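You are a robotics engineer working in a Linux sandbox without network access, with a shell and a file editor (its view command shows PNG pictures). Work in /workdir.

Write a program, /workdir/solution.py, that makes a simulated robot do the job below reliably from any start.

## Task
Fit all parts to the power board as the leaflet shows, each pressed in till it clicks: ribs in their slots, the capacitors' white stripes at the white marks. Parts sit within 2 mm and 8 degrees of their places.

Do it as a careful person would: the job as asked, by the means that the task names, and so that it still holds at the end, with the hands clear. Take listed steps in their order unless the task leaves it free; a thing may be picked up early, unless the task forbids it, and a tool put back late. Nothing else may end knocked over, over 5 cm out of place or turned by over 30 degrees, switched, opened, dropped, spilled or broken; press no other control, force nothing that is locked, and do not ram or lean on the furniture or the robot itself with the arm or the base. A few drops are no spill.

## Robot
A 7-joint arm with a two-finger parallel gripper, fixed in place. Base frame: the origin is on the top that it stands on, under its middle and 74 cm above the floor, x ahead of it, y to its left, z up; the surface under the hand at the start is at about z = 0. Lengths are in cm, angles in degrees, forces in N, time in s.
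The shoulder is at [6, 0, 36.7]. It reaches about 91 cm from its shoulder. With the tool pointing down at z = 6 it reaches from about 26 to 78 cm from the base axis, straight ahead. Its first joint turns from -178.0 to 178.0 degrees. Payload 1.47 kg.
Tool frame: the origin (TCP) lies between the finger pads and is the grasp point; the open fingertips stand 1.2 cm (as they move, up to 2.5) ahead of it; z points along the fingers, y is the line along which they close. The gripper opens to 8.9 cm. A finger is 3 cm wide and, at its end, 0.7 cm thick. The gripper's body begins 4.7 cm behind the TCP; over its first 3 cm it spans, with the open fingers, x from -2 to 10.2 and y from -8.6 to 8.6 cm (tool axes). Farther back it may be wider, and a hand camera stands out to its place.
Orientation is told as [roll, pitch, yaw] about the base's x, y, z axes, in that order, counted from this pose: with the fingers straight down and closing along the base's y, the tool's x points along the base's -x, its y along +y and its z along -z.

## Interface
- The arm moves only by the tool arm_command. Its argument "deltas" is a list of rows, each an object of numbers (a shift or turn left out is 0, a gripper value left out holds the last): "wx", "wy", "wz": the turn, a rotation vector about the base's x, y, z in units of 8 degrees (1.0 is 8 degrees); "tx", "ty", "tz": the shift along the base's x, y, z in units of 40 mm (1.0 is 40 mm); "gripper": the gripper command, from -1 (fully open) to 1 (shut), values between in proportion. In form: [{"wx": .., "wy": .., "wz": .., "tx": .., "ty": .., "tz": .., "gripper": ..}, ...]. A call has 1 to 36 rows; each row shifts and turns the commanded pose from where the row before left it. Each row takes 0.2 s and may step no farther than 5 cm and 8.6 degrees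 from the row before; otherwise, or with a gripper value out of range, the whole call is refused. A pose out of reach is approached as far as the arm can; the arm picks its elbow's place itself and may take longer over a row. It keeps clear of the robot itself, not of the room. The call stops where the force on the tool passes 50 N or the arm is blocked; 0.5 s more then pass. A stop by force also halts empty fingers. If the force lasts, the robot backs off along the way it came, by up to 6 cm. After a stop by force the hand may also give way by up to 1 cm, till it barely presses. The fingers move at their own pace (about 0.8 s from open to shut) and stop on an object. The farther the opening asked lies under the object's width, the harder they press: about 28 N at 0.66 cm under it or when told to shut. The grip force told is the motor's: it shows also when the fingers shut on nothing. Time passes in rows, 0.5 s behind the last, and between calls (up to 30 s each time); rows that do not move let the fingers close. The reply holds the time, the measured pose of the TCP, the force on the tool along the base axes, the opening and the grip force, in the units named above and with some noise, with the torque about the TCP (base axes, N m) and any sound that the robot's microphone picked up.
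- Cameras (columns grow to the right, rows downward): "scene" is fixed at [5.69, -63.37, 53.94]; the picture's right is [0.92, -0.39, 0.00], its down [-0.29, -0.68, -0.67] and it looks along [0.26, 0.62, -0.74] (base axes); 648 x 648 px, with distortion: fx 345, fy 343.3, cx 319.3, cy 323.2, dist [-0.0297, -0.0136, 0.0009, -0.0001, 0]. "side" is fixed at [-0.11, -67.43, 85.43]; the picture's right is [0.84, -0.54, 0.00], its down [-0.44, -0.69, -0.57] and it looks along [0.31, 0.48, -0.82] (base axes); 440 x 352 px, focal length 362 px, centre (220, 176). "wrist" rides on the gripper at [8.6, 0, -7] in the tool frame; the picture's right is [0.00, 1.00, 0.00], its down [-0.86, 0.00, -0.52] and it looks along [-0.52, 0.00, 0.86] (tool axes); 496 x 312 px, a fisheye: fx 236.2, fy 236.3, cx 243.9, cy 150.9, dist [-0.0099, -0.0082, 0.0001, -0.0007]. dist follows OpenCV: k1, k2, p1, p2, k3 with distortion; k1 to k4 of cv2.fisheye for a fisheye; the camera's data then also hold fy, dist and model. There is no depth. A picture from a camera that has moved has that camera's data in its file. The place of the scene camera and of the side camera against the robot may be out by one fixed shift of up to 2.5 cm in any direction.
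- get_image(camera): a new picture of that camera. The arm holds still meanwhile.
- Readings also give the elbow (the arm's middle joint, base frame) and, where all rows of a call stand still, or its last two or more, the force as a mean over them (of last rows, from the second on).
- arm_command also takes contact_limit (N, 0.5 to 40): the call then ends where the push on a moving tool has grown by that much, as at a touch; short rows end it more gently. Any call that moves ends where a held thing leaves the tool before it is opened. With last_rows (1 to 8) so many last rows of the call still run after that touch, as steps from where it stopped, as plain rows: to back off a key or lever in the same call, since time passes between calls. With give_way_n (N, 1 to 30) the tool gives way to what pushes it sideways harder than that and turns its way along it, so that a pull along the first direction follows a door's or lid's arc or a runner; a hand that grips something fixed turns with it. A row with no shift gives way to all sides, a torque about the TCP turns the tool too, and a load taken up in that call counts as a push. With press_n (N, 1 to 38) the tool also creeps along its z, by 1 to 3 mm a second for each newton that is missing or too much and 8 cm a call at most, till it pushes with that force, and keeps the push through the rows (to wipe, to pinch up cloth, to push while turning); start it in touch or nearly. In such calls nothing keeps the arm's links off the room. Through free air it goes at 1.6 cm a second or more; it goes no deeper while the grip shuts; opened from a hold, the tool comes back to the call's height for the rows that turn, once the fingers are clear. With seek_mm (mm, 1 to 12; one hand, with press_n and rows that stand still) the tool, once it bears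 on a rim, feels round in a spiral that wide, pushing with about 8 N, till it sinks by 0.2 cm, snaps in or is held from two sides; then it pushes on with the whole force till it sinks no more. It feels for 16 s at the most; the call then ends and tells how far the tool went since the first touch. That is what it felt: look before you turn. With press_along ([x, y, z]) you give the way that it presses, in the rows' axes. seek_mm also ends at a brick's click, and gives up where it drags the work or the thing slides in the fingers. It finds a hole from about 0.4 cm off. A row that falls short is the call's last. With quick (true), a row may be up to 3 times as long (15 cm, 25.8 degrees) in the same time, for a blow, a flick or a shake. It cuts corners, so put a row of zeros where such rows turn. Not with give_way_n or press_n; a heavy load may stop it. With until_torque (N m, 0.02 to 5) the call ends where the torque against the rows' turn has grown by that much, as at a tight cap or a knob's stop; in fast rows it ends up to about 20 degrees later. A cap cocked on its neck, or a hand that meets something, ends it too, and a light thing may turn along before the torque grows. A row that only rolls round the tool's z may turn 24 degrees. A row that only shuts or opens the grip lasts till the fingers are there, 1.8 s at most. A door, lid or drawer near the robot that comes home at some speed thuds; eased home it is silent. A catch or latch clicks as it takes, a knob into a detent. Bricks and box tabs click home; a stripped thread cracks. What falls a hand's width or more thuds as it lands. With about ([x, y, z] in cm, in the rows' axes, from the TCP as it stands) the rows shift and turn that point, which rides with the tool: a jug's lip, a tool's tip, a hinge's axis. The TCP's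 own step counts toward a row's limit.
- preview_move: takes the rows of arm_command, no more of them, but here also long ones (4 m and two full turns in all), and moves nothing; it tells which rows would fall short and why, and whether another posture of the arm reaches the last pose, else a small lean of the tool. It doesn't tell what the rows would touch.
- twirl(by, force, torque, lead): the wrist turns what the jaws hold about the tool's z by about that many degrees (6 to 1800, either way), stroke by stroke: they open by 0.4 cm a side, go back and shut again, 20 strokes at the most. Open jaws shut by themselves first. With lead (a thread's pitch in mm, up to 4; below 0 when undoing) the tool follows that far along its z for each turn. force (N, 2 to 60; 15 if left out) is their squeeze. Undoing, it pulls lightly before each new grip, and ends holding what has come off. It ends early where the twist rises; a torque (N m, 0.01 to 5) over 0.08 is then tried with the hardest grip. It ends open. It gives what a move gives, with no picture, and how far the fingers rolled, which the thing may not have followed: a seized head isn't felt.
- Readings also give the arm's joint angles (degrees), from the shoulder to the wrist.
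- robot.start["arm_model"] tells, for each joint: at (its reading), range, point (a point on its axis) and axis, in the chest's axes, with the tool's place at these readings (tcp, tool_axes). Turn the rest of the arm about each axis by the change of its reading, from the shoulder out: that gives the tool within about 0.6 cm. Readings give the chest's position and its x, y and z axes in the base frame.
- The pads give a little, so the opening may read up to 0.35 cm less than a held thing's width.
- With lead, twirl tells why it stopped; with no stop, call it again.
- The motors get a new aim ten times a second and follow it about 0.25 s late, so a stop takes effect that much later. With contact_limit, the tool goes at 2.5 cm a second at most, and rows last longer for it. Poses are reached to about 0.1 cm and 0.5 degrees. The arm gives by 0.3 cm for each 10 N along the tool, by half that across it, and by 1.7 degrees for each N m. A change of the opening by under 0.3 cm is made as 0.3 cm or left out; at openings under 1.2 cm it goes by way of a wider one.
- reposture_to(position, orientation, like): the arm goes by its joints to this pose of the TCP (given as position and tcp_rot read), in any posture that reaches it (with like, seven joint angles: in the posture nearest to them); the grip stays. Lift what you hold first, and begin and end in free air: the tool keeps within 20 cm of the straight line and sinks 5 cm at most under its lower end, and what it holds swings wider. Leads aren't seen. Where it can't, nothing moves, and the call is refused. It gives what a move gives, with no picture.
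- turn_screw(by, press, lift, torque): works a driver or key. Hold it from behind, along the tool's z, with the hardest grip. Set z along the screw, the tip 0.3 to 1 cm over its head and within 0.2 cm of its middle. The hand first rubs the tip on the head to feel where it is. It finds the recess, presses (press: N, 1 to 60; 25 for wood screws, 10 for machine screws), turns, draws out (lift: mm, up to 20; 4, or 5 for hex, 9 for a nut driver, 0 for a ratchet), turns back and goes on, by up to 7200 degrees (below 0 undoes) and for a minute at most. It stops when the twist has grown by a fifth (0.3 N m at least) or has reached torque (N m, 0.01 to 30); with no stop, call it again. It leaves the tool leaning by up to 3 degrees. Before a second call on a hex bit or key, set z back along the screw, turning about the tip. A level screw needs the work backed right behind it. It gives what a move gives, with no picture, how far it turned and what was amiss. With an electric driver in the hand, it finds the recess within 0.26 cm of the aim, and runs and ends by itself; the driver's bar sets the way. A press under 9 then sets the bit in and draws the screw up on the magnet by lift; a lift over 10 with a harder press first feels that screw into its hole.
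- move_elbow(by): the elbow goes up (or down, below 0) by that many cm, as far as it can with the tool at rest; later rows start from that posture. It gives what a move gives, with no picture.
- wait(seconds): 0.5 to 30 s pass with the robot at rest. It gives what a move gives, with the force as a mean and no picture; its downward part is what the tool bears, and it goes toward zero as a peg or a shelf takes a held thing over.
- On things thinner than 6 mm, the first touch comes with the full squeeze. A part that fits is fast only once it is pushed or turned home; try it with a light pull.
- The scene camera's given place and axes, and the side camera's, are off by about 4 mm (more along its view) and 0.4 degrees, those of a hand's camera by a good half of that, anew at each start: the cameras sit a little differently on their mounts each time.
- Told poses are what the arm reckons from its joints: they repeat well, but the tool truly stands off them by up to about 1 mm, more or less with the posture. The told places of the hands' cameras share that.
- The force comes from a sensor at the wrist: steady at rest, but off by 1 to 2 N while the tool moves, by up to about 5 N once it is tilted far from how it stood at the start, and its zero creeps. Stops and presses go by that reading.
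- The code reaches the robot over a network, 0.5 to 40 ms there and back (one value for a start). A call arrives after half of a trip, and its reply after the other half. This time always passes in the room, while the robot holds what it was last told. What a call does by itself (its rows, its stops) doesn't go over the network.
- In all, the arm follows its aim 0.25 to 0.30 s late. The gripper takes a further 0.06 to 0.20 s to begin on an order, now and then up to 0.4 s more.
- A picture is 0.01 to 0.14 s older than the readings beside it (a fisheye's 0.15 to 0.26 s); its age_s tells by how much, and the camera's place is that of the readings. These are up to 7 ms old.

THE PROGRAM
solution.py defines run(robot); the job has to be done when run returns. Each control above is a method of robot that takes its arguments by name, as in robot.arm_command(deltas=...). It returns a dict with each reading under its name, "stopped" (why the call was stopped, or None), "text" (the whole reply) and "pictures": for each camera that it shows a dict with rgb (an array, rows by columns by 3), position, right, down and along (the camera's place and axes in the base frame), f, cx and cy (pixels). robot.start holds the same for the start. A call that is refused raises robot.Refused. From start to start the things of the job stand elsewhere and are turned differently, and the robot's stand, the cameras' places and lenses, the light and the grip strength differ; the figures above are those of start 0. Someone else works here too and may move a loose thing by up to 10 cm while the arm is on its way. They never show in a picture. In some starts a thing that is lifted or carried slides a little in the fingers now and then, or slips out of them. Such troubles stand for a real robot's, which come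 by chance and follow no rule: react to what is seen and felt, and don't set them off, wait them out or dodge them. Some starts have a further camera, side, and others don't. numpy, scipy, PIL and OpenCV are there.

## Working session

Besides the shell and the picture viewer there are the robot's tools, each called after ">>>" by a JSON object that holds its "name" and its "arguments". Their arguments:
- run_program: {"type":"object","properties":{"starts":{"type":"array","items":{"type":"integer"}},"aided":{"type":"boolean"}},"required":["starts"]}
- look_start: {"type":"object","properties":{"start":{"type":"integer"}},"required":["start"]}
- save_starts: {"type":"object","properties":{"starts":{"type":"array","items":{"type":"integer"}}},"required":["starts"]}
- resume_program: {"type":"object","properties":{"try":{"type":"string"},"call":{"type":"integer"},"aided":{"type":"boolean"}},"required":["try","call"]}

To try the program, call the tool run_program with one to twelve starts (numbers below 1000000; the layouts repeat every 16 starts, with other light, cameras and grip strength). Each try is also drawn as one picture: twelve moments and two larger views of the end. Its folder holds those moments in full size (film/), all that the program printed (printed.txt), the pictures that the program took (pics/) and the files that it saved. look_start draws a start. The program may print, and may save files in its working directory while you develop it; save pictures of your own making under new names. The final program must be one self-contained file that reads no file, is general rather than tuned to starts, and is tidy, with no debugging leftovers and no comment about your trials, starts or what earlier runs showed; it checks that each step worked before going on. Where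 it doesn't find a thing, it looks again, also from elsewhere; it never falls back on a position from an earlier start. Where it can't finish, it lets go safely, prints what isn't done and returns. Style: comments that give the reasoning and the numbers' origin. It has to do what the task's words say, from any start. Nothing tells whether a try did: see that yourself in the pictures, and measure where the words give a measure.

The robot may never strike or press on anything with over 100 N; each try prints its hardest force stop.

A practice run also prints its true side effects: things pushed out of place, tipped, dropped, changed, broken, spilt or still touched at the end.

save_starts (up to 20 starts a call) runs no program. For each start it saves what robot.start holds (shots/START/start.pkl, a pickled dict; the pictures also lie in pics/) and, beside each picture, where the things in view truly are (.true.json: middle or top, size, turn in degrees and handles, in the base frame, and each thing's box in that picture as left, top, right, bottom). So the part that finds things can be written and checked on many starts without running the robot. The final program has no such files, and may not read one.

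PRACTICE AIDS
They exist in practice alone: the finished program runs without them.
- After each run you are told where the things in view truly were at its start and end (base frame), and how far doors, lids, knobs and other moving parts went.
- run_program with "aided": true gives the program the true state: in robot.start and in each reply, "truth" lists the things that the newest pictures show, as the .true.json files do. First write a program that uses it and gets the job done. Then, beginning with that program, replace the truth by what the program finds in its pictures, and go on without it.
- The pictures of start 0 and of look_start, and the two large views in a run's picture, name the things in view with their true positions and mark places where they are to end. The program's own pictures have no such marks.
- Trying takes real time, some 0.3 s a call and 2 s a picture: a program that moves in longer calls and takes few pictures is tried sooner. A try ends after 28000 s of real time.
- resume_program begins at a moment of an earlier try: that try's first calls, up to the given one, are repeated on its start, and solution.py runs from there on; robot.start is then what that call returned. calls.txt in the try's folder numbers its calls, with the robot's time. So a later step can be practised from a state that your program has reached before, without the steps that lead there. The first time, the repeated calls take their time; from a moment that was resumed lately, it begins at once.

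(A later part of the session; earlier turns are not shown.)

```bash
cd /workdir/dev; cat src/30_arm.py
```

```text
# ------------------------------------------------------------------------------ arm

WIDEST = 8.88
CAMERA = pose((8.6, 0, -7), np.array([[0, 1, 0], [-0.8568, 0, -0.5156], [-0.5156, 0, 0.8568]]).T)


def tip_reach(opening):
    """How far the fingertips stand ahead of the TCP: they swing on links (from pictures)."""
    return np.interp(opening, (0, 1.3, 2.2, 3.1, 4.4, 6.7, WIDEST), (2.43, 2.53, 2.53, 2.48, 2.37, 1.96, 1.23))


def finger_solids(inner, outer):
    """The space that the fingers sweep between two openings, in the tool frame."""
    tip = max(tip_reach(inner), tip_reach(outer))
    return [box(1.5, (s * inner / 2, s * (outer / 2 + thick)), (tip - back, tip - front), BLACK)
            for s in (-1, 1) for thick, front, back in ((0.68, 0, 1.7), (1.3, 1.7, 4.2))]


def bulk_solids(opening):
    """The four links and the body's front; then body, wrist and camera (from the scene camera)."""
    links = [box(1.6, (s * opening / 2, s * (opening / 2 + out)), z, BLACK)
             for s in (-1, 1) for out, z in ((2.6, (-3.4, -1.5)), (4.2, (-7.5, -3.4)))]
    return [*links, box(2.5, 5.5, (-8, -4.7), WHITE), box(3.7, 5.2, (-18, -8), WHITE), box(3.7, 3.7, (-26, -18), WHITE),
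            box((-5.4, -2.5), 1.7, (-12.5, -8), BLACK), box((3.7, 8), 1, (-13, -8.5), BLACK),
            box(1.6, 1.6, (-2.6, 0.3), BLACK).placed(CAMERA)]


def carry_all(poses, points):
    """Points (n x 3) under each of many poses (m x 4 x 4)."""
    return points @ np.swapaxes(poses[:, :3, :3], 1, 2) + poses[:, None, :3, 3]


@functools.lru_cache(maxsize=None)
def hand_points(inner, outer):
    return skin(finger_solids(inner, outer), 0.6), skin(bulk_solids(outer), 2.0)


class Room:
    """A map of the height of everything: of solids, and of ground that is a coarser such map.
    What is clear of it can also go straight up."""

    CELL, SPAN = 0.15, 105

    def __init__(self, solids, ground=np.zeros((1, 1))):
        size = round(2 * self.SPAN / self.CELL)
        self.maps = {0: cv2.resize(np.float32(ground), (size, size), interpolation=cv2.INTER_NEAREST)}
        for solid in solids:
            i, j = self.cells(carry(solid.T, CORNERS * solid.half))
            window = np.s_[i.min():i.max() + 1, j.min():j.max() + 1]
            x, y = (np.mgrid[window] + 0.5) * self.CELL - self.SPAN
            drop, _ = solid.hit((x, y, 200.0), np.float32(-Z).reshape(3, 1, 1))
            np.maximum(self.maps[0][window], 200 - drop, out=self.maps[0][window])

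    def cells(self, points):
        return [np.clip(((points[..., k] + self.SPAN) / self.CELL).astype(int), 0, len(self.maps[0]) - 1)
                for k in (0, 1)]

    def height(self, points, within=0.0):
        """The greatest height within that distance of each point."""
        n = int(round(within / self.CELL))
        if n not in self.maps:
            self.maps[n] = cv2.dilate(self.maps[0], np.ones((2 * n + 1, 2 * n + 1), np.uint8))
        return self.maps[n][tuple(self.cells(points))]

    def clear(self, poses, points, beside, below):
        placed = carry_all(poses, points)
        return np.all(placed[..., 2] >= self.height(placed, beside) + below, 1)

    def takes_hand(self, tools, inner, outer, margin):
        """Which tool poses keep the fingers a margin off everything, and the rest further."""
        fingers, bulk = hand_points(round(inner, 1), round(outer, 1))
        ok = self.clear(tools, fingers, margin, max(0.17, 0.7 * margin))
        ok[ok] = self.clear(tools[ok], bulk, 0.45 + margin, 0.35 + margin)
        return ok

    def takes_arm(self, joints):
        """joints: the places of the seven joints, for many postures. A link's radius is 5.5."""
        share = np.linspace(0, 1, 6)[:, None, None, None]
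        ends = joints[:, [3, 4, 6]]
        along = ends[:, :2] * share + ends[:, 1:] * (1 - share)
        return np.all(along[..., 2] >= self.height(along, 5.5) + 6.5, (0, 2))


def turns(axis, degrees):
    return Rotation.from_rotvec(np.radians(degrees)[..., None] * axis).as_matrix()


class Chain:
    """The arm's kinematics. Stretched upright, its joints turn about z, y, z, y, z, y, z."""

    def __init__(self, start):
        model, chest = start["arm_model"], pose(start["chest position"], np.array(start["chest axes"]).T)
        self.zero = np.array(model["at"])
        self.points = carry(chest, model["point"])
        self.axes = unit(np.array(model["axis"]) @ chest[:3, :3].T)
        self.tool = chest @ pose(model["tcp"], Rotation.from_matrix(np.array(model["tool_axes"]).T).as_matrix())
        tools, joints = self.forward(np.zeros((1, 7)))
        self.upright, (self.shoulder, elbow, wrist) = tools[0], joints[0, [1, 3, 4]]
        self.upper, self.fore, self.hand = elbow - self.shoulder, wrist - elbow, tools[0, :3, 3] - wrist
        # Ten degrees inside the ranges; further where the arm would be straight or fold on itself.
        self.low, self.high = np.array(model["range"]).T + [[10], [-10]]
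        self.low[3], self.high[3], self.low[4], self.high[4] = 32, 153, -140, 140

    def forward(self, postures):
        """The tool's pose and the joints' places for each posture."""
        T, joints = np.tile(np.eye(4), (len(postures), 1, 1)), []
        for point, axis, angle in zip(self.points, self.axes, (postures - self.zero).T):
            joints.append(carry_all(T, point[None])[:, 0])
            T[:, :3, :3] = T[:, :3, :3] @ turns(axis, angle)
            T[:, :3, 3] = joints[-1] - T[:, :3, :3] @ point
        return T @ self.tool, np.stack(joints, 1)

    def postures(self, tool, step=4.0):
        """All postures that reach a pose, for the last joint taken in steps.

        That joint fixes the wrist's place, whose distance fixes the elbow's bend; the
        forearm must then be square to the sixth axis, which leaves two solutions.
        """
        q7 = np.tile(np.arange(self.low[6], self.high[6], step), 2)
        R6 = tool[:3, :3] @ self.upright[:3, :3].T @ turns(Z, -q7)
        span = tool[:3, 3] - R6 @ self.hand - self.shoulder
        a, b = np.linalg.norm(self.upper), np.linalg.norm(self.fore)
        bend = (np.sum(span ** 2, 1) - a * a - b * b) / (2 * a * b)
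        q4 = np.degrees(np.arccos(np.clip(bend, -1, 1))) + heading(self.upper[::-2]) - heading(self.fore[::-2])
        local = turns(Y, -q4) @ self.upper + self.fore
        span6 = np.einsum("nji,nj->ni", R6, span)
        ratio = local[:, 2] / np.hypot(span6[:, 0], span6[:, 2])
        branch = np.repeat([1, -1], len(q7) // 2)
        q6 = np.degrees(branch * np.arccos(np.clip(ratio, -1, 1)) - np.arctan2(span6[:, 0], span6[:, 2]))
        R5 = R6 @ turns(Y, -q6)
        span5 = np.einsum("nji,nj->ni", R5, span)
        q5 = heading(local.T) - heading(span5.T)
        R3 = R5 @ turns(Z, -q5) @ turns(Y, -q4)
        q1, q3 = np.degrees(np.arctan2(R3[:, 1, 2], R3[:, 0, 2])), np.degrees(np.arctan2(R3[:, 2, 1], -R3[:, 2, 0]))
        q = np.stack([q1, lean(R3[:, :, 2]), q3, q4, q5, q6, q7], 1)
        q = np.stack([q, q * [1, -1, 1, 1, 1, 1, 1] + [180, 0, 180, 0, 0, 0, 0]])       # the shoulder's two ways
        q = (q + 180) % 360 - 180
        # An arm that is wound round the back of its base can only come back past the pole.
        plain = (np.abs(q[..., 2]) < 120) & (np.abs(q[..., 0] - heading(span.T)) < 150)
        return q[plain & (np.abs(bend) < 1) & (np.abs(ratio) < 1) & np.all((q >= self.low) & (q <= self.high), -1)]

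    def best(self, tool, room, near=None, step=4.0):
        """The easiest posture for a pose and its cost, or (None, inf)."""
        q = self.postures(tool, step)
        if not len(q):
            return None, np.inf
        joints = self.forward(q)[1]
        cost = np.where(room.takes_arm(joints), np.sum((q[:, [2, 4]] / [90, 90]) ** 2, 1), np.inf)
        cost += 3 * (room.height(joints[:, 3], 11) > joints[:, 3, 2])       # the elbow needs room to move, too
        cost += np.sum(((q[:, [3, 5, 6]] - [95, 45, 0]) / [60, 100, 165]) ** 4, 1)
        # Keep the elbow from behind the base, and leave it some bend in hand to lift the tool.
        cost += np.maximum(-25 - q[:, 1], 0) / 15 + np.maximum(np.abs(q[:, 3] - 93) - 53, 0) / 7
        if near is not None:
            cost += np.abs(q - near).max(1) / 100
        return q[cost.argmin()] if np.isfinite(cost.min()) else None, cost.min()


def line(A, B, pace=4.5, swing=8.0):
    """Poses from after A to B, a row apart."""
    distance, angle = apart(B, A)
    n = max(1, int(np.ceil(max(distance / pace, angle / swing))))
    return np.array([nudged(A, offset(B, A) * k / n) for k in range(1, n + 1)])


class Arm:
    """Moves the hand. aim: the commanded pose. load: points of what it holds (tool frame).
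    clicks: how many the microphone has heard. zero: what the force sensor reads in free air."""

    def __init__(self, robot):
        self.robot, self.chain = robot, Chain(robot.start)
        self.opening, self.load, self.clicks, self.dice = WIDEST, None, 0, np.random.default_rng(0)
        self.note(robot.start)
        self.aim, self.zero = self.tool, self.force

    def note(self, reply):
        turned = Rotation.from_euler("xyz", reply["tcp_rot"], degrees=True).as_matrix()
        self.tool, self.joints = pose(reply["position"], turned @ DOWN), np.array(reply["joint angles"])
        self.width = reply["gripper_width"]
        self.force = np.array(reply.get("mean force", reply["contact_force"]))
        self.clicks += any(row.startswith("heard") and ("snap" in row or "click" in row)
                           for row in reply["text"].splitlines())
        self.stopped, self.short = reply["stopped"], "out of reach" in reply["text"]

    def follow(self, poses, rest=0, **options):
        """Go through poses a row each, then rest for some rows; tells why it was stopped."""
        grip = float(np.clip(1 - 2 * self.opening / WIDEST, -1, 1))
        steps = [offset(B, A) / np.repeat([4, np.radians(8)], 3) for A, B in zip([self.aim, *poses], poses)]
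        rows = [dict(zip(("tx", "ty", "tz", "wx", "wy", "wz"), map(float, step)), gripper=grip) for step in steps]
        rows += [{"gripper": grip}] * rest
        for first in range(0, len(rows), 36):
            self.note(self.robot.arm_command(deltas=rows[first:first + 36], **options))
            due = [self.aim, *poses[:first + 36]][-1]
            if self.short and not self.stopped and np.any(np.greater(apart(self.tool, due), (0.3, 1.5))):
                self.stopped = "the arm falls short"
            if self.stopped:
                break
        self.aim = self.tool if self.stopped or "press_n" in options else due
        return self.stopped

    def glide(self, target, pace=4.5, **options):
        return self.follow(line(self.aim, target, pace), **options)

    def settle(self, target):
        """Correct what is off by more than the arm's own steps allow (0.12 cm, 0.5 degrees)."""
        for _ in range(3):
            error = offset(self.tool, target)
            off = np.abs(error) > np.repeat([0.085, np.radians(0.45)], 3)
            if not off.any():
                break
            self.aim = nudged(target, np.where(off, error, offset(self.aim, target)))
            self.must(self.glide(target, rest=1))

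    def set_opening(self, opening):
        self.opening = min(opening, WIDEST)
        self.follow([], rest=1)

    def press(self, force, **options):
        """Push down gently, giving way sideways so that a part can follow its socket."""
        force = float(np.clip(self.zero[2] + force, 1, 38))
        return self.follow([], rest=6, press_n=force, press_along=[0, 0, -1], give_way_n=1, **options)

    def bear_down(self, force, lowest):
        """Push straight down till a click, or up to a force, or till the tool is as low as that.

        The arm gives by 1 cm for 13 N and creeps outward by half as much, which would tip a
        part over. So it goes in steps that allow for this, each making good the last one's
        drift and yielding by 1 cm for 30 N from the side. If it sinks under 22 N or more
        without a click, the fingers are sliding down what they hold and would strike the socket.
        """
        start, before, clicks = self.tool, self.tool, self.clicks
        down = -Z - 0.5 * unit((start[:3, 3] - self.chain.shoulder) * [1, 1, 0])
        for _ in range(20):
            felt, sunk, before = self.force - self.zero, (before - self.tool)[2, 3], self.tool
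            sliding = self.load is not None and felt[2] > 22 and sunk > 0.2
            if self.clicks > clicks or felt[2] > force or self.tool[2, 3] < lowest or sliding:
                break
            step = offset(start, self.tool) * [0.7, 0.7, 0, 0.7, 0.7, 0.7]
            step[:3] += felt * [0.7, 0.7, 0] / 30 + down * np.clip((force - felt[2]) / 25, 0.15, 0.4)
            if self.follow([nudged(self.aim, step)], rest=2):
                break
        self.glide(self.tool, pace=1.0, rest=1)

    @staticmethod
    def must(stopped):
        if stopped:
            raise Trouble(stopped)

    def free(self, tools, room, margin):
        widths = (self.width, self.width) if self.load is not None else sorted((self.width, self.opening))
        ok = room.takes_hand(tools, *widths, margin)
        return ok.all() and (self.load is None or room.clear(tools, self.load, margin, margin).all())

    def climb(self, tool, posture, room):
        """The way up from a pose: (clearance of hand and load, pose, posture) every 2 cm.
        Where the arm would fold or stretch too far it also leads outward or inward."""
        points = np.vstack([*hand_points(2.0, 2.0)] + ([] if self.load is None else [self.load]))
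        way = [(carry(tool, points)[:, 2].min(), tool, posture)]
        while way[-1][0] < 30:
            clearance, tool, posture = way[-1]
            easier = unit((tool[:3, 3] - self.chain.shoulder) * [1, 1, 0]) * np.sign(posture[3] - 90)
            for aside in (0, 1, 2.5, 4):
                higher = shifted(tool, 2 * Z + aside * easier)
                reached = self.nearest(higher, posture, 35)
                if reached is not None and (not aside or self.free(line(tool, higher, 1.0), room, 0.15)):
                    way.append((clearance + 2, higher, reached))
                    break
            else:
                break
        return way

    def travel(self, target, room, lifts=4):
        """Go to a pose: up, across as low as is safe (what slips out falls less far), down."""
        goal, _ = self.chain.best(target, room, self.joints, step=1.0)
        if goal is None:
            raise Trouble("out of reach")
        ways = self.climb(self.aim, self.joints, room), self.climb(target, goal, room)
        for height in (1.5, 3.5, 6.5, 9.5, 14, 20, 30):
            up, down = (way[:1 + sum(step[0] < height for step in way)] for way in ways)
            (_, start, first), (_, end, last) = up[-1], down[-1]
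            lift, sink = [step[1] for step in up[1:]], [step[1] for step in down[-2::-1]]
            straight = self.nearest(end, first, 45)
            if straight is not None and np.abs(straight - last).max() < 25:
                if self.free(line(start, end, 1.0, 2.0), room, 1.0):
                    # The arm follows late, so it waits a row at each corner.
                    over = line(start, end, pace=4.5 if self.load is None else 2.5)
                    return self.must(self.follow(lift + lift[-1:] + [*over, end] + sink, rest=1))
            route = (self.load is not None and self.low_route(first, last, room)
                     or self.route(first, last, room, tries=0 if height < 6 else 30 if height < 30 else 150))
            if route:
                if lift or self.load is None and abs(self.width - self.opening) > 0.3:
                    self.must(self.follow(lift, rest=1))
                if all(self.swing(posture, room) for posture in route):
                    return self.must(self.follow([*line(self.aim, end)] + sink, rest=1))
                if lifts:
                    return self.travel(target, room, lifts - 1)
                break
        if not lifts or ways[0][-1][0] >= 30:
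            raise Trouble("no free way")
        # Near the ends of its joints the robot may still find a way up that climb doesn't.
        self.glide(shifted(self.tool, 4 * Z), pace=1.0, rest=1)
        self.aim = self.tool
        return self.travel(target, room, lifts - 1)

    def nearest(self, tool, posture, within):
        """The posture that rows would lead to from a given one, if one is within so many degrees."""
        q = self.chain.postures(tool, step=1.0)
        change = np.linalg.norm(q - posture, axis=1)
        return q[change.argmin()] if len(q) and change.min() < within else None

    def sweep(self, first, last):
        return self.chain.forward(np.linspace(first, last, int(np.abs(last - first).max() / 2) + 2))

    def passes(self, first, last, room, margin=1.2):
        tools, joints = self.sweep(first, last)
        return room.takes_arm(joints).all() and self.free(tools, room, margin)

    def route(self, first, last, room, tries):
        """Postures to pass on a free way. Where the tool would dip or swing wide on the direct
        one, some are tried at random beside it, the nearest first."""
        if self.passes(first, last, room):
            return [last]
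        if not (self.passes(first, first, room) and self.passes(last, last, room)):
            return None
        for spread in np.linspace(5, 25, 150)[:tries]:
            shares = np.sort(self.dice.uniform(0.1, 0.9, (1 + (spread > 12), 1)), 0)
            aside = spread * self.dice.normal(size=7) * [0.5, 1, 0.5, 1, 0.5, 1, 0.3]
            stops = [first, *np.clip(first + shares * (last - first) + aside, self.chain.low, self.chain.high), last]
            if all(self.passes(a, b, room) for a, b in zip(stops, stops[1:])):
                return stops[1:]
        return None

    def low_route(self, first, last, room):
        """Postures to pass with a load, in short stages and as low as is free, so that it neither falls
        far nor flies if it slips out. The hand turns as on the direct way, but goes evenly round the base."""
        direct = np.linspace(first, last, int(np.abs(last - first).max() / 15) + 2)
        tools, foot = self.chain.forward(direct)[0], self.chain.shoulder * [1, 1, 0]
        out = tools[:, :3, 3] - foot
        polar = np.c_[across(out, 0), np.unwrap(heading(out.T), period=360), out[:, 2]]
        stops = [first]
        for n, (radius, azimuth, height) in enumerate(np.linspace(polar[0], polar[-1], len(direct))[1:-1], 1):
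            for rise, wider in itertools.product(np.arange(0, 12, 1.5), (0, 4, -4, 8)):
                place = foot + turn(Z, azimuth) @ (radius + wider, 0, height + rise)
                posture = self.nearest(pose(place, tools[n, :3, :3]), (direct[n] + stops[-1]) / 2, 60)
                if posture is not None and self.passes(stops[-1], posture, room):
                    if n < len(direct) - 2 or self.passes(posture, last, room):
                        stops.append(posture)
                        break
            else:
                return None
        return stops[1:] + [last] if self.passes(stops[-1], last, room) else None

    def swing(self, posture, room, depth=0):
        """Go by the joints; in halves where the robot would find the tool's way too curved. The arm
        picks its elbow's place itself, so the way is checked anew; tells whether it was still free."""
        if not self.passes(self.joints, posture, room, 0.9):
            return False
        tools, _ = self.sweep(self.joints, posture)
        places = tools[:, :3, 3]
        astray = np.linalg.norm(places - np.linspace(places[0], places[-1], len(places)), axis=1).max()
        if depth >= 3 or astray < 15 and places[:, 2].min() > min(places[0, 2], places[-1, 2]) - 3:
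            angles = Rotation.from_matrix(tools[-1, :3, :3] @ DOWN).as_euler("xyz", degrees=True)
            try:
                self.note(self.robot.reposture_to(position=places[-1].tolist(), orientation=angles.tolist(),
                                                  like=posture.tolist()))
                self.aim = self.tool if self.stopped else tools[-1]
                self.must(self.stopped)
                return True
            except self.robot.Refused as refusal:
                if depth >= 3:
                    raise Trouble(str(refusal)) from refusal
        return self.swing((self.joints + posture) / 2, room, depth + 1) and self.swing(posture, room, depth + 1)
```

```bash
cd /workdir; ls -la solution.py final_029.py; tail -3 solution.py; ls runs | tail -3
```

```text
-rw-r--r-- 1 agent agent 131686 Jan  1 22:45 final_029.py
-rw-r--r-- 1 agent agent 139402 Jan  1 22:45 solution.py

_es=Job.empty_sockets
Job.empty_sockets=lambda s:[so for so in _es(s) if so not in ST.get('gave',[])]
029_start112
029_start113
029_start114
```

>>> {"name": "run_program", "arguments": {"starts": [113,114], "aided": true}}

```text
start 113: the program ran to its end; ended at 1999 s after 1209 calls; force stops 0; side effects: none; picture: runs/030_start113/film.png
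truly, at the start (base frame, cm): capacitor middle [54.4, -17.0, 1.5], turned -5.0 degrees; capacitor middle [48.6, 0.7, 1.5], turned -70.0 degrees; capacitor middle [42.7, -18.3, 1.5], turned 123.0 degrees; capacitor middle [46.9, 5.3, 1.5], turned 160.0 degrees; ring choke middle [30.1, 5.1, 1.4], turned -157.0 degrees; relay middle [23.6, -5.3, 1.3], turned -45.0 degrees; relay middle [56.5, -6.0, 1.3], turned 100.0 degrees; control card middle [12.2, -47.9, 3.2], turned -112.0 degrees; driver card middle [14.6, -41.9, 3.2], turned -112.0 degrees; orange fuse middle [10.5, -40.3, 2.6], turned -112.0 degrees; orange fuse middle [4.3, -44.7, 2.6], turned -112.0 degrees; yellow fuse middle [8.0, -46.2, 2.6], turned -112.0 degrees; orange fuse middle [6.8, -38.8, 2.6], turned -112.0 degrees; short terminal block middle [10.9, -15.2, 0.8], turned 11.0 degrees; long terminal block middle [27.6, -34.6, 1.1], turned -131.0 degrees; power board leaflet middle [41.8, -40.4, 13.3], turned -135.0 degrees
truly, at the end (base frame, cm): capacitor middle [25.8, -29.3, 4.9], turned -134.0 degrees; capacitor middle [34.7, -20.3, 4.9], turned -135.0 degrees; capacitor middle [28.8, -26.2, 4.9], turned -132.0 degrees; capacitor middle [31.7, -23.2, 4.9], turned -135.0 degrees; ring choke middle [22.1, -32.9, 4.8], turned 45.0 degrees; relay middle [27.8, -20.2, 4.3], turned -135.0 degrees; relay middle [31.0, -17.1, 4.3], turned -135.0 degrees; control card middle [23.8, -24.3, 4.7], turned -135.0 degrees; driver card middle [19.1, -29.0, 4.7], turned -135.0 degrees; orange fuse middle [27.1, -12.7, 4.1], turned 45.0 degrees; orange fuse middle [29.1, -14.6, 4.2], turned 45.0 degrees; yellow fuse middle [10.3, -48.0, 1.9], turned 130.0 degrees; orange fuse middle [23.7, -16.1,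 4.2], turned 45.0 degrees; short terminal block middle [20.2, -21.9, 3.9], turned -135.0 degrees; long terminal block middle [16.1, -26.0, 3.9], turned -135.0 degrees; power board leaflet middle [41.8, -40.4, 13.3], turned -135.0 degrees
END fitted 14 troubles 9 sim 1999 real 2046

start 114: the program ran to its end; ended at 1702 s after 1102 calls; force stops 0; side effects: none; picture: runs/030_start114/film.png
truly, at the start (base frame, cm): capacitor middle [65.6, -43.0, 1.5], turned 20.0 degrees; capacitor middle [48.6, -51.8, 1.5], turned -178.0 degrees; capacitor middle [48.6, -47.0, 1.5], turned -125.0 degrees; capacitor middle [54.2, -17.5, 1.5], turned 87.0 degrees; ring choke middle [63.4, -51.9, 0.9], turned -81.0 degrees; relay middle [36.1, -24.6, 1.6], turned 81.0 degrees; relay middle [35.5, -15.0, 1.3], turned -170.0 degrees; control card middle [-1.1, -30.2, 3.2], turned 153.0 degrees; driver card middle [4.7, -33.1, 3.2], turned 153.0 degrees; orange fuse middle [6.7, -29.2, 2.6], turned 153.0 degrees; orange fuse middle [2.8, -22.7, 2.6], turned 153.0 degrees; yellow fuse middle [0.9, -26.3, 2.6], turned 153.0 degrees; orange fuse middle [8.5, -25.6, 2.6], turned 153.0 degrees; short terminal block middle [-3.4, -24.9, 1.3], turned -99.0 degrees; long terminal block middle [22.2, -18.5, 0.8], turned -92.0 degrees; power board leaflet middle [20.8, -53.9, 13.3], turned 172.0 degrees
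truly, at the end (base frame, cm): capacitor middle [36.0, -38.9, 4.9], turned -178.0 degrees; capacitor middle [27.6, -38.9, 4.9], turned 180.0 degrees; capacitor middle [31.8, -38.9, 4.9], turned -179.0 degrees; capacitor middle [40.2, -38.9, 4.9], turned -180.0 degrees; ring choke middle [22.4, -38.9, 4.8], turned 180.0 degrees; relay middle [39.8, -34.0, 4.3], turned 180.0 degrees; relay middle [35.4, -34.0, 4.3], turned 180.0 degrees; control card middle [29.6, -34.0, 4.7], turned 180.0 degrees; driver card middle [23.0, -34.0, 4.7], turned 180.0 degrees; orange fuse middle [40.2, -30.9, 4.2], turned 0.0 degrees; orange fuse middle [35.4, -28.2, 4.2], turned 0.0 degrees; yellow fuse middle [35.4, -30.9, 4.1], turned 0.0 degrees; orange fuse middle [40.2, -28.2, 4.2], turned 180.0 degrees; short terminal block middle [28.8, -29.8, 3.9], turned 180.0 degrees; long terminal block middle [23.0, -29.8, 3.9], turned 180.0 degrees; power board leaflet middle [20.8, -53.9, 13.3], turned 172.0 degrees
END fitted 15 troubles 1 sim 1702 real 1751
```

```bash
cd /workdir; grep -n "!!\|STOP\|SURVEY" runs/030_start113/log.txt | cut -c1-330; awk '/SOCKET 9/,/SOCKET 10/' runs/030_start113/log.txt | cut -c1-220 | head -60
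```

```text
1: 100 SURVEY #16 mount [0.06 0.13 0.14][-0.3  0.1 -0.1] ['[ 24.71 -23.51   0.  ][   0.1   -0.1 -135.2]', '[  7.22 -42.5   -0.  ][   0.     0.  -112.7]', '[38.76 -2.2  -0.  ][   0.     0.  -136.2]'] leaf ['[ 46.5  -45.24  13.25][   0.     0.  -135.3]', '[ -1.88 -90.19  13.25][   0.     0.  -135.3]'] ['dri', 'con', 'ora', 'ora', 
97: 663    STOP stopped in row 7: the arm was blocked (forearm on something outside); the commanded pose is now the measured o fill/take/grasp/glide/follow/follow
98: 663 !! capacitor: the fingers met something
145: 956 !! relay: out of reach
212:1282    STOP the held thing left the tool; the commanded pose is now the measured one fill/insert/enter/approach/travel/<genexpr>/swing
213:1282 !! yellow fuse: the held thing left the tool; the commanded pose is now the measured one
217:1340 !! yellow fuse: the fingers can't get at it
219:1376 !! yellow fuse: the fingers can't get at it
221:1417 !! yellow fuse: the fingers can't get at it
223:1459 !! yellow fuse: the fingers can't get at it
224:1459 !! GIVEN UP the yellow fuse can't be fitted
267:1757    STOP stopped in row 8: the held thing left the tool; the commanded pose is now the measured one run/_fill2/fill/take/glide/follow/follow
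268:1757 !! short terminal block: stopped in row 8: the held thing left the tool; the commanded pose is now the measured one
325:1999 !! All parts are fitted.
1265 SOCKET 9 yellow fuse real 1281
1265 TAKE yellow fuse at [  8. -46.   3.] cost 4.0 w 2.9 mg 0.60 lean 0->0 board FINAL
1272   hover #117 moved [ 0.03 -0.03 -0.  ] ERR[ 0.03 -0.08  0.01] tilt 0/2 yaw -0
1276   took w 2.88 grip 28
1282    STOP the held thing left the tool; the commanded pose is now the measured one fill/insert/enter/approach/travel/<genexpr>/swing
1282 !! yellow fuse: the held thing left the tool; the commanded pose is now the measured one
1282   let go at [ 14.43 -42.41   8.9 ] f [ 0. -0.  0.]
1296 EXAMINE [ 14. -42.   2.] #118-120  []
1340 EXAMINE [ 10. -48.   2.] #121-126 yello? ERR[-0.09 -0.14  0.06] tilt 98/98 yaw -1 []
1340 !! yellow fuse: the fingers can't get at it
1376 EXAMINE [ 10. -48.   2.] #127-132 yello? ERR[-0.07 -0.15  0.02] tilt 98/98 yaw -1 []
1376 !! yellow fuse: the fingers can't get at it
1417 EXAMINE [ 10. -48.   2.] #133-138 yello? ERR[-0.06 -0.16  0.02] tilt 98/98 yaw -0 []
1417 !! yellow fuse: the fingers can't get at it
1459 EXAMINE [ 10. -48.   2.] #139-144 yello? ERR[-0.08 -0.15  0.03] tilt 98/98 yaw -0 []
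1459 !! yellow fuse: the fingers can't get at it
1459 !! GIVEN UP the yellow fuse can't be fitted
1471 SOCKET 10 orange fuse real 1507
```

```bash
cd /workdir; cat dev/src/50_bench.py
```

```text
# ---------------------------------------------------------------------------- bench

# The robot's own stand, its foot and the pole on the stand (from the scene camera).
STAND = [box((-15, 14.3), (-13.4, 22), (0, 10.5), BLACK), tube(6, 0, (0, 30), 7.5, WHITE),
         tube(-12, 17, (0, 90), 6, BLACK)]
# Places to look over, in the board's frame: along it, and further round where that isn't enough.
ALONG = [(-30, 3, 0), (-11, -7, 0), (11, -7, 0), (30, 3, 0)]
ROUND = [(38, 14, 0), (25, -22, 0), (0, -25, 0), (-30, -22, 0), (-38, 16, 0)]
BEYOND = (58, 5, 0)     # from over the board, the fingers hide the foot of the next job's leaflet
OURS = 55       # no part lies further than this from the board's middle


class Goal:
    """Where a part is to go: on the table or into a fixture's socket. final: to be pressed home."""

    def __init__(self, T, cost=0.0, fixture=None, socket=None, final=False):
        self.T, self.cost, self.fixture, self.socket, self.final = T, cost, fixture, socket, final


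class Bench:
    """What is known of the table and the things on it."""

    def __init__(self, arm, eye):
        self.arm, self.eye = arm, eye
        self.places, self.leaflets, self.wall = {}, [], []
        self.parts, self.blobs = [], []
        self.examined, self.examined_before = [], []        # places, since the last look round and before it
        self.table = self.bare = self.clutter = None        # two masks and a height, over PLAN

    def solids(self, without=None):
        """What may hide a thing in a picture."""
        fixtures = [moved(fixture.solids, T) for fixture, T in self.places.items() if fixture is not without]
        parts = [moved(part.kind.solids, part.T) for part in self.parts if part is not without]
        return sum(fixtures + parts, STAND[:1] + self.leaflets)

    def room(self, without=()):
        """What the hand must keep clear of. Till the leaflets are found they may be anywhere."""
        if self.clutter is None:
            return Room(STAND + [tube(6, 0, (0, 27), 95, WHITE)])
        fixtures = [moved(fixture.hull, T) for fixture, T in self.places.items()]
        parts = [moved(part.kind.solids, part.T) for part in self.parts if part not in without]
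        # Over the board's own green and black, a faint blob is as a rule only the board.
        blobs = [blob.solid for blob in self.blobs if blob.real and blob not in without
                 and (blob.strength > 0.45 or not self.over_board(blob.place))]
        return Room(sum(fixtures + parts, STAND + self.leaflets + self.wall + blobs), self.clutter)

    def over_board(self, place):
        return np.all(np.abs(carry(inverse(self.places[BOARD]), place)[:2]) < (13.4, 8.1))

    def loose(self):
        return [part for part in self.parts if not part.socket]

    def nest_at(self, place, kinds):
        """The nest or socket at a place, for one of these kinds, or None."""
        nests = (Goal(T @ socket.seat, 0, fixture, socket) for fixture, T in self.places.items()
                 for socket in fixture.sockets if socket.kind in kinds)
        return next((nest for nest in nests if across(nest.T[:3, 3], place) < 1.3), None)

    def find_board(self):
        """Swing round the robot, nearest first, till a picture shows the board."""
        shoulder, room = self.arm.chain.shoulder, self.room()
        here = heading(self.arm.tool[:3, 3] - shoulder)
        for radius in (38, 52):
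            for azimuth in sorted(range(-105, 106, 35), key=lambda a: abs(a - here)):
                place = shoulder * [1, 1, 0] + turn(Z, azimuth) @ X * radius
                view = self.eye.overlook(place, room, furthest=48)
                view.gain = TABLE[1] / np.percentile(view.rgb[..., 1], 70)
                board, _, agreement = find_fixture(BOARD, [view], across(PLAN, place) < 28)
                if agreement > 0.38:        # the board gives 0.5 and more, other things under 0.3
                    self.eye.gain = table_gain([view], board)
                    return board
        raise Trouble("the board isn't to be seen")

    def overlook(self, board, places):
        """A picture of each of a row of places; it begins at the row's nearer end."""
        places, room = carry(board, places), self.room()
        way = 1 if across(places[0], self.arm.tool[:3, 3]) < across(places[-1], self.arm.tool[:3, 3]) else -1
        return [self.eye.overlook(place, room) for place in places[::way]][::way]

    def survey(self):
        """Find the board, the leaflets, the blocks and where parts seem to be. The camera's
        mount is measured now, while the board is bare and so just like its model."""
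        board = self.find_board()
        *views, beyond = self.overlook(board, [*ALONG, BEYOND])
        self.eye.gain = table_gain(views, board)
        for view in [*views, beyond]:
            view.gain = self.eye.gain
        nearest = sorted(views, key=lambda view: apart(view.T, board)[0])[:2]
        self.places[BOARD] = board = levelled(fit_fixture(BOARD, nearest, board)[0].T)
        leaflets = [T for T, contrast in find_leaflets([*views, beyond], board) if contrast > 0.2]
        self.leaflets = [solid for T in leaflets for solid in moved(LEAFLET, T)]
        # The leaflets stand with their backs to a wall.
        back = max([carry(inverse(board), T[:3, 3])[1] for T in leaflets] + [12]) + 19.5
        self.wall = moved([box(110, (back, back + 8), (0, 90), WHITE)], board)
        self.take_stock(views)      # roughly, to keep clear of things
        close, room = [], self.room()
        for x in (-5, 5, 5, -5):
            close.append(self.eye.look_at(carry(board, (x, 0, 3)), room, close, distances=(22, 27)))
        self.places = {BOARD: self.eye.calibrate(close, board, self.solids(without=BOARD))}
        for view in views + close:
            view.T = view.told @ self.eye.mount
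        blocks = self.take_stock(views)
        self.blobs = self.sightings(views + close, board[:3, 3], OURS)
        for block in blocks:
            self.examine_block(block)

    def search(self):
        """Look over the whole table again, for something that isn't where it was or is missing."""
        for block in self.take_stock(self.overlook(self.places[BOARD], ALONG + ROUND)):
            self.examine_block(block)

    def take_stock(self, views):
        """Find the table, blobs and blocks in views from above; gives the blocks in new places."""
        board, fresh = self.places[BOARD], []
        x, y, _ = np.moveaxis(carry(inverse(board), PLAN), -1, 0)
        beside = (np.abs(x) < 45) & (y > -28) & (y < 18) & ((np.abs(x) > 18) | (y < -13))
        # In its place a block scores well over these; the two share one plate, so the plainer goes last.
        for block, enough in ((CARD_BLOCK, 0.8), (RING_BLOCK, 0.65)):
            T, likeness, agreement = find_fixture(block, views, beside, self.solids(without=block))
            known = block in self.places and np.all(np.less(apart(T, self.places[block]), (0.6, 3)))
            if likeness + agreement > enough and not known:
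                self.places[block] = T
                fresh.append(block)
            if block in self.places:
                beside &= across(PLAN, self.places[block][:3, 3]) > 12
        self.map_table(views)
        self.blobs = self.sightings(views, board[:3, 3], OURS)
        self.examined, self.examined_before = [], self.examined_before + self.examined
        # Another job's things begin 38 cm from the board. The furthest are tall, and as grey as the table.
        far = across(PLAN, board[:3, 3])
        self.clutter = np.where(far > OURS, 10, 4.5 * ((far > 38) & ~self.bare))
        for T, radius in [(T, 13) for T in self.places.values()] + [(part.T, 5) for part in self.parts]:
            self.clutter[across(PLAN, T[:3, 3]) < radius] = 0
        return fresh

    def map_table(self, views):
        """The table is the hull of its larger bare patches."""
        self.bare = bare_table(views)
        regions, _ = ndimage.label(self.bare)
        sizes = np.bincount(regions.ravel()) * PLAN_CELL ** 2
        self.bare &= sizes[regions] > 150
        self.table = np.zeros(self.bare.shape, np.uint8)
        if self.bare.any():
            cv2.fillConvexPoly(self.table, cv2.convexHull(cv2.findNonZero(np.uint8(self.bare))), 1)

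    def sightings(self, views, centre, radius):
        def unreadable(hue):        # from afar, the board's sockets and their shade run together
            return self.leaflets + (moved(BOARD.frame, self.places[BOARD]) if hue == "black" and radius == OURS else [])

        return [blob for blob in sightings(views, self.solids(), unreadable, centre, radius)
                if across(blob.place, centre) < radius - 1 and self.table[plan_cell(blob.place)]]

    def examine_block(self, block):
        views, room, centre = [], self.room(), carry(self.places[block], 2 * Z)
        for _ in range(3):
            views.append(self.eye.look_at(centre, room, views, distances=(21, 26, 31)))
        self.places[block] = levelled(fit_fixture(block, views, self.places[block], self.solids(without=block))[0].T)
        self.digest(views, centre, 14)
        self.places[block] = levelled(fit_fixture(block, views, self.places[block], self.solids(without=block))[0].T)
        for part in self.loose():
            if block is CARD_BLOCK and across(part.T[:3, 3], centre) < 9 and part.sure and lean(part.T[:3, 2]) < 1:
                part.studied = True

    def examine(self, place, radius):
        """Look at a place from three sides, and from more while a part there is in doubt.
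        What has only been seen from further off may have been misread, and is made out anew."""
        self.examined.append(place)
        for part in self.loose():
            part.sure &= across(part.T[:3, 3], place) > 2.5
        views, room, ends = [], self.room(), ()
        for count in range(1, 7):
            views.append(self.eye.look_at(place, room, views, sides=ends, within=44))
            if count >= 3:
                self.digest(views[-4:], place, radius)
                there = [part for part in self.loose() if across(part.T[:3, 3], place) < 2.5]
                unknown = [blob for blob in self.blobs if blob.real and across(blob.place, place) < 2.5]
                if all(part.sure for part in there) and (there or not unknown or count > 3):
                    break
                # Which way round a part lies shows best at its ends.
                ends = [sign * part.T[:3, 2] for part in there if lean(part.T[:3, 2]) > 45 for sign in (-1, 1)]
        self.clutter[bare_table(views) & (across(PLAN, place) < 14) & (self.clutter < 10)] = 0
        for part in there:
            part.studied = True
            if part.kind is CAPACITOR and lean(part.T[:3, 2]) < 20:
                part.T = self.read_stripe(part)

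    def read_stripe(self, part):
        """An upright capacitor's pose, with its turn taken from a picture that faces the stripe."""
        facing, views = part.T[:3, :3] @ unit(Z - Y), []
        spinning = belief([0.3, 0.3, 0.3, 0.05, 0.05, 30], part.T[:3, :3])
        starts = [part.T @ pose(yaw=yaw) for yaw in (0, -25, 25)]
        for _ in range(3):
            views.append(self.eye.look_at(part.T[:3, 3], self.room(), views, sides=[facing], within=18))
            matches = watching(views[-1:], CAPACITOR, part.T, self.solids(without=part), 0.05, 0.5)
            fit = min((align(matches, T, CLOSING_IN[1:], (T, spinning)) for T in starts), key=lambda fit: fit.left)
            if fit.share < FITS:
                return pose(part.T[:3, 3], fit.T[:3, :3])
        raise Trouble("the capacitor's stripe can't be made out")

    def digest(self, views, centre, radius):
        """Bring what is known round a place up to date with close views of it."""
        doubtful, tried = [], []
        for part in self.loose():
            if across(part.T[:3, 3], centre) < radius - 1:
                fit = self.refit(part, views, 0.5) if part.sure else None
                if fit is None or fit.share > FITS and fit.area > 8 or apart(fit.T, part.T)[0] > 0.7:
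                    self.parts.remove(part)
                    doubtful.append(part)
                elif fit.share < FITS:
                    part.T = fit.T
        for _ in range(3):
            blobs, found = self.sightings(views, centre, radius), []
            for blob in blobs:
                blob.real = blob.strength > (0.36 if blob.hue == "black" else 0.15)     # seen close, parts give more
                if blob.real and all(across(blob.place, place) > 2 for place in tried):
                    part = self.make_out(blob, views, doubtful)
                    tried.append(blob.place if part is None else part.T[:3, 3])
                    if part is not None:
                        self.parts.append(part)
                        found.append(part)
            for part in found:      # each fits better once its neighbours are known
                part.T = self.refit(part, views, 0.3).T
                self.clutter[across(PLAN, part.T[:3, 3]) < 5] = 0
            if not found:
                break
        for part in doubtful:       # in a socket of its own colour, a part makes no plain blob
            if self.over_board(part.T[:3, 3]) and all(apart(part.T, other.T)[0] > 2 for other in self.parts):
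                fit = self.refit_cocked(part, views)
                if fit.share + apart(fit.T, part.T)[0] / 10 < FITS + 0.1 and fit.area > 6:
                    self.parts.append(Part(part.kind, fit.T, True))
        self.blobs = blobs + [blob for blob in self.blobs if across(blob.place, centre) > radius - 1
                              and all(across(blob.place, part.T[:3, 3]) > 2 for part in self.loose())]

    def make_out(self, blob, views, doubtful):
        """The part that a blob is, or None. A nest there says what to try first, and the
        parts that were thought to be there are tried too."""
        kinds, others = [kind for kind in KINDS if kind.hue == blob.hue], self.solids()
        views = [view for view in views if view.inside(view.project(blob.place), 25)]
        if len(views) < 2:
            return None
        nest = self.nest_at(blob.place, kinds)
        before = [(part.kind, part.T) for part in doubtful
                  if part.kind in kinds and across(part.T[:3, 3], blob.place) < 2]
        readings = [recognise(views, [nest.socket.kind], [(nest.socket.kind, nest.T)], others)] if nest else []
        for way in (Outline, Match):
            if not any(share < FITS for _, share in readings):
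                guesses = rough_guesses(views, kinds, blob.place, others, way) + before
                readings.append(recognise(views, kinds, guesses, others))
        part, share = min(readings, key=lambda reading: reading[1])
        apart_from_all = all(apart(part.T, other.T)[0] > 1.2 for other in self.parts)
        return part if share < FITS + 0.07 and apart_from_all else None

    def refit(self, part, views, doubt):
        """Fit a part that is within about doubt cm of its pose; level, if it rests flat."""
        matches = watching(views, part.kind, part.T, self.solids(without=part), 0.06, doubt + 0.2)
        prior = belief(doubt * np.array([1, 1, 1, 15, 15, 15]))
        fit = align(matches, part.T, (1, 1, 0.5, 0, 0, 0), (part.T, prior))
        nest = self.nest_at(fit.T[:3, 3], [part.kind])
        level = steadied(part.kind, fit.T, nest.socket.floor[2, 3] if nest else 0)
        return fit if level is None else align(matches, level, (0, 0, 0), (level, FLAT + belief([1, 1, 1, 9, 9, 9])))

    def refit_cocked(self, part, views):
        """Fit a part that hasn't gone home: it may stand too high, or lean any way about its foot."""
        foot = pose(-part.kind.half[2] * Z)
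        leaning = [part.T @ foot @ pose(0.6 * Z, turn(axis, 20)) @ inverse(foot) for axis in (X, -X, Y, -Y)]
        matches = watching(views, part.kind, part.T, self.solids(), 0.08, 1.5)
        best = improve([(part.kind, T) for T in [part.T, *leaning]], matches, CLOSING_IN)[0][1]
        return self.refit(Part(part.kind, best.T, True), views, 0.3)

    def spots(self, room, near, count=3):
        """Places on the bare table, with room round them, that the arm reaches with ease and by a short way."""
        free = self.bare & (room.height(PLAN) == 0)
        space = ndimage.distance_transform_edt(free) * PLAN_CELL
        costs = np.abs(across(PLAN, self.arm.chain.shoulder) - 46) / 10 + np.maximum(8 - space, 0) / 2
        far = across(PLAN, self.places[BOARD][:3, 3])       # further off, the table isn't well known
        costs += far / 40 + np.maximum(across(PLAN, near) - 15, 0) / 20 + 100 * ((space < 3.5) | (far > 38))
        costs += np.maximum(carry(inverse(self.places[BOARD]), PLAN)[..., 1], 0) / 10     # towards the leaflets
        spots = []
        while len(spots) < count and costs.min() < 100:
            spots.append((PLAN.reshape(-1, 3)[costs.argmin()], costs.min()))
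            costs[across(PLAN, spots[-1][0]) < 10] = 100
        return spots
```

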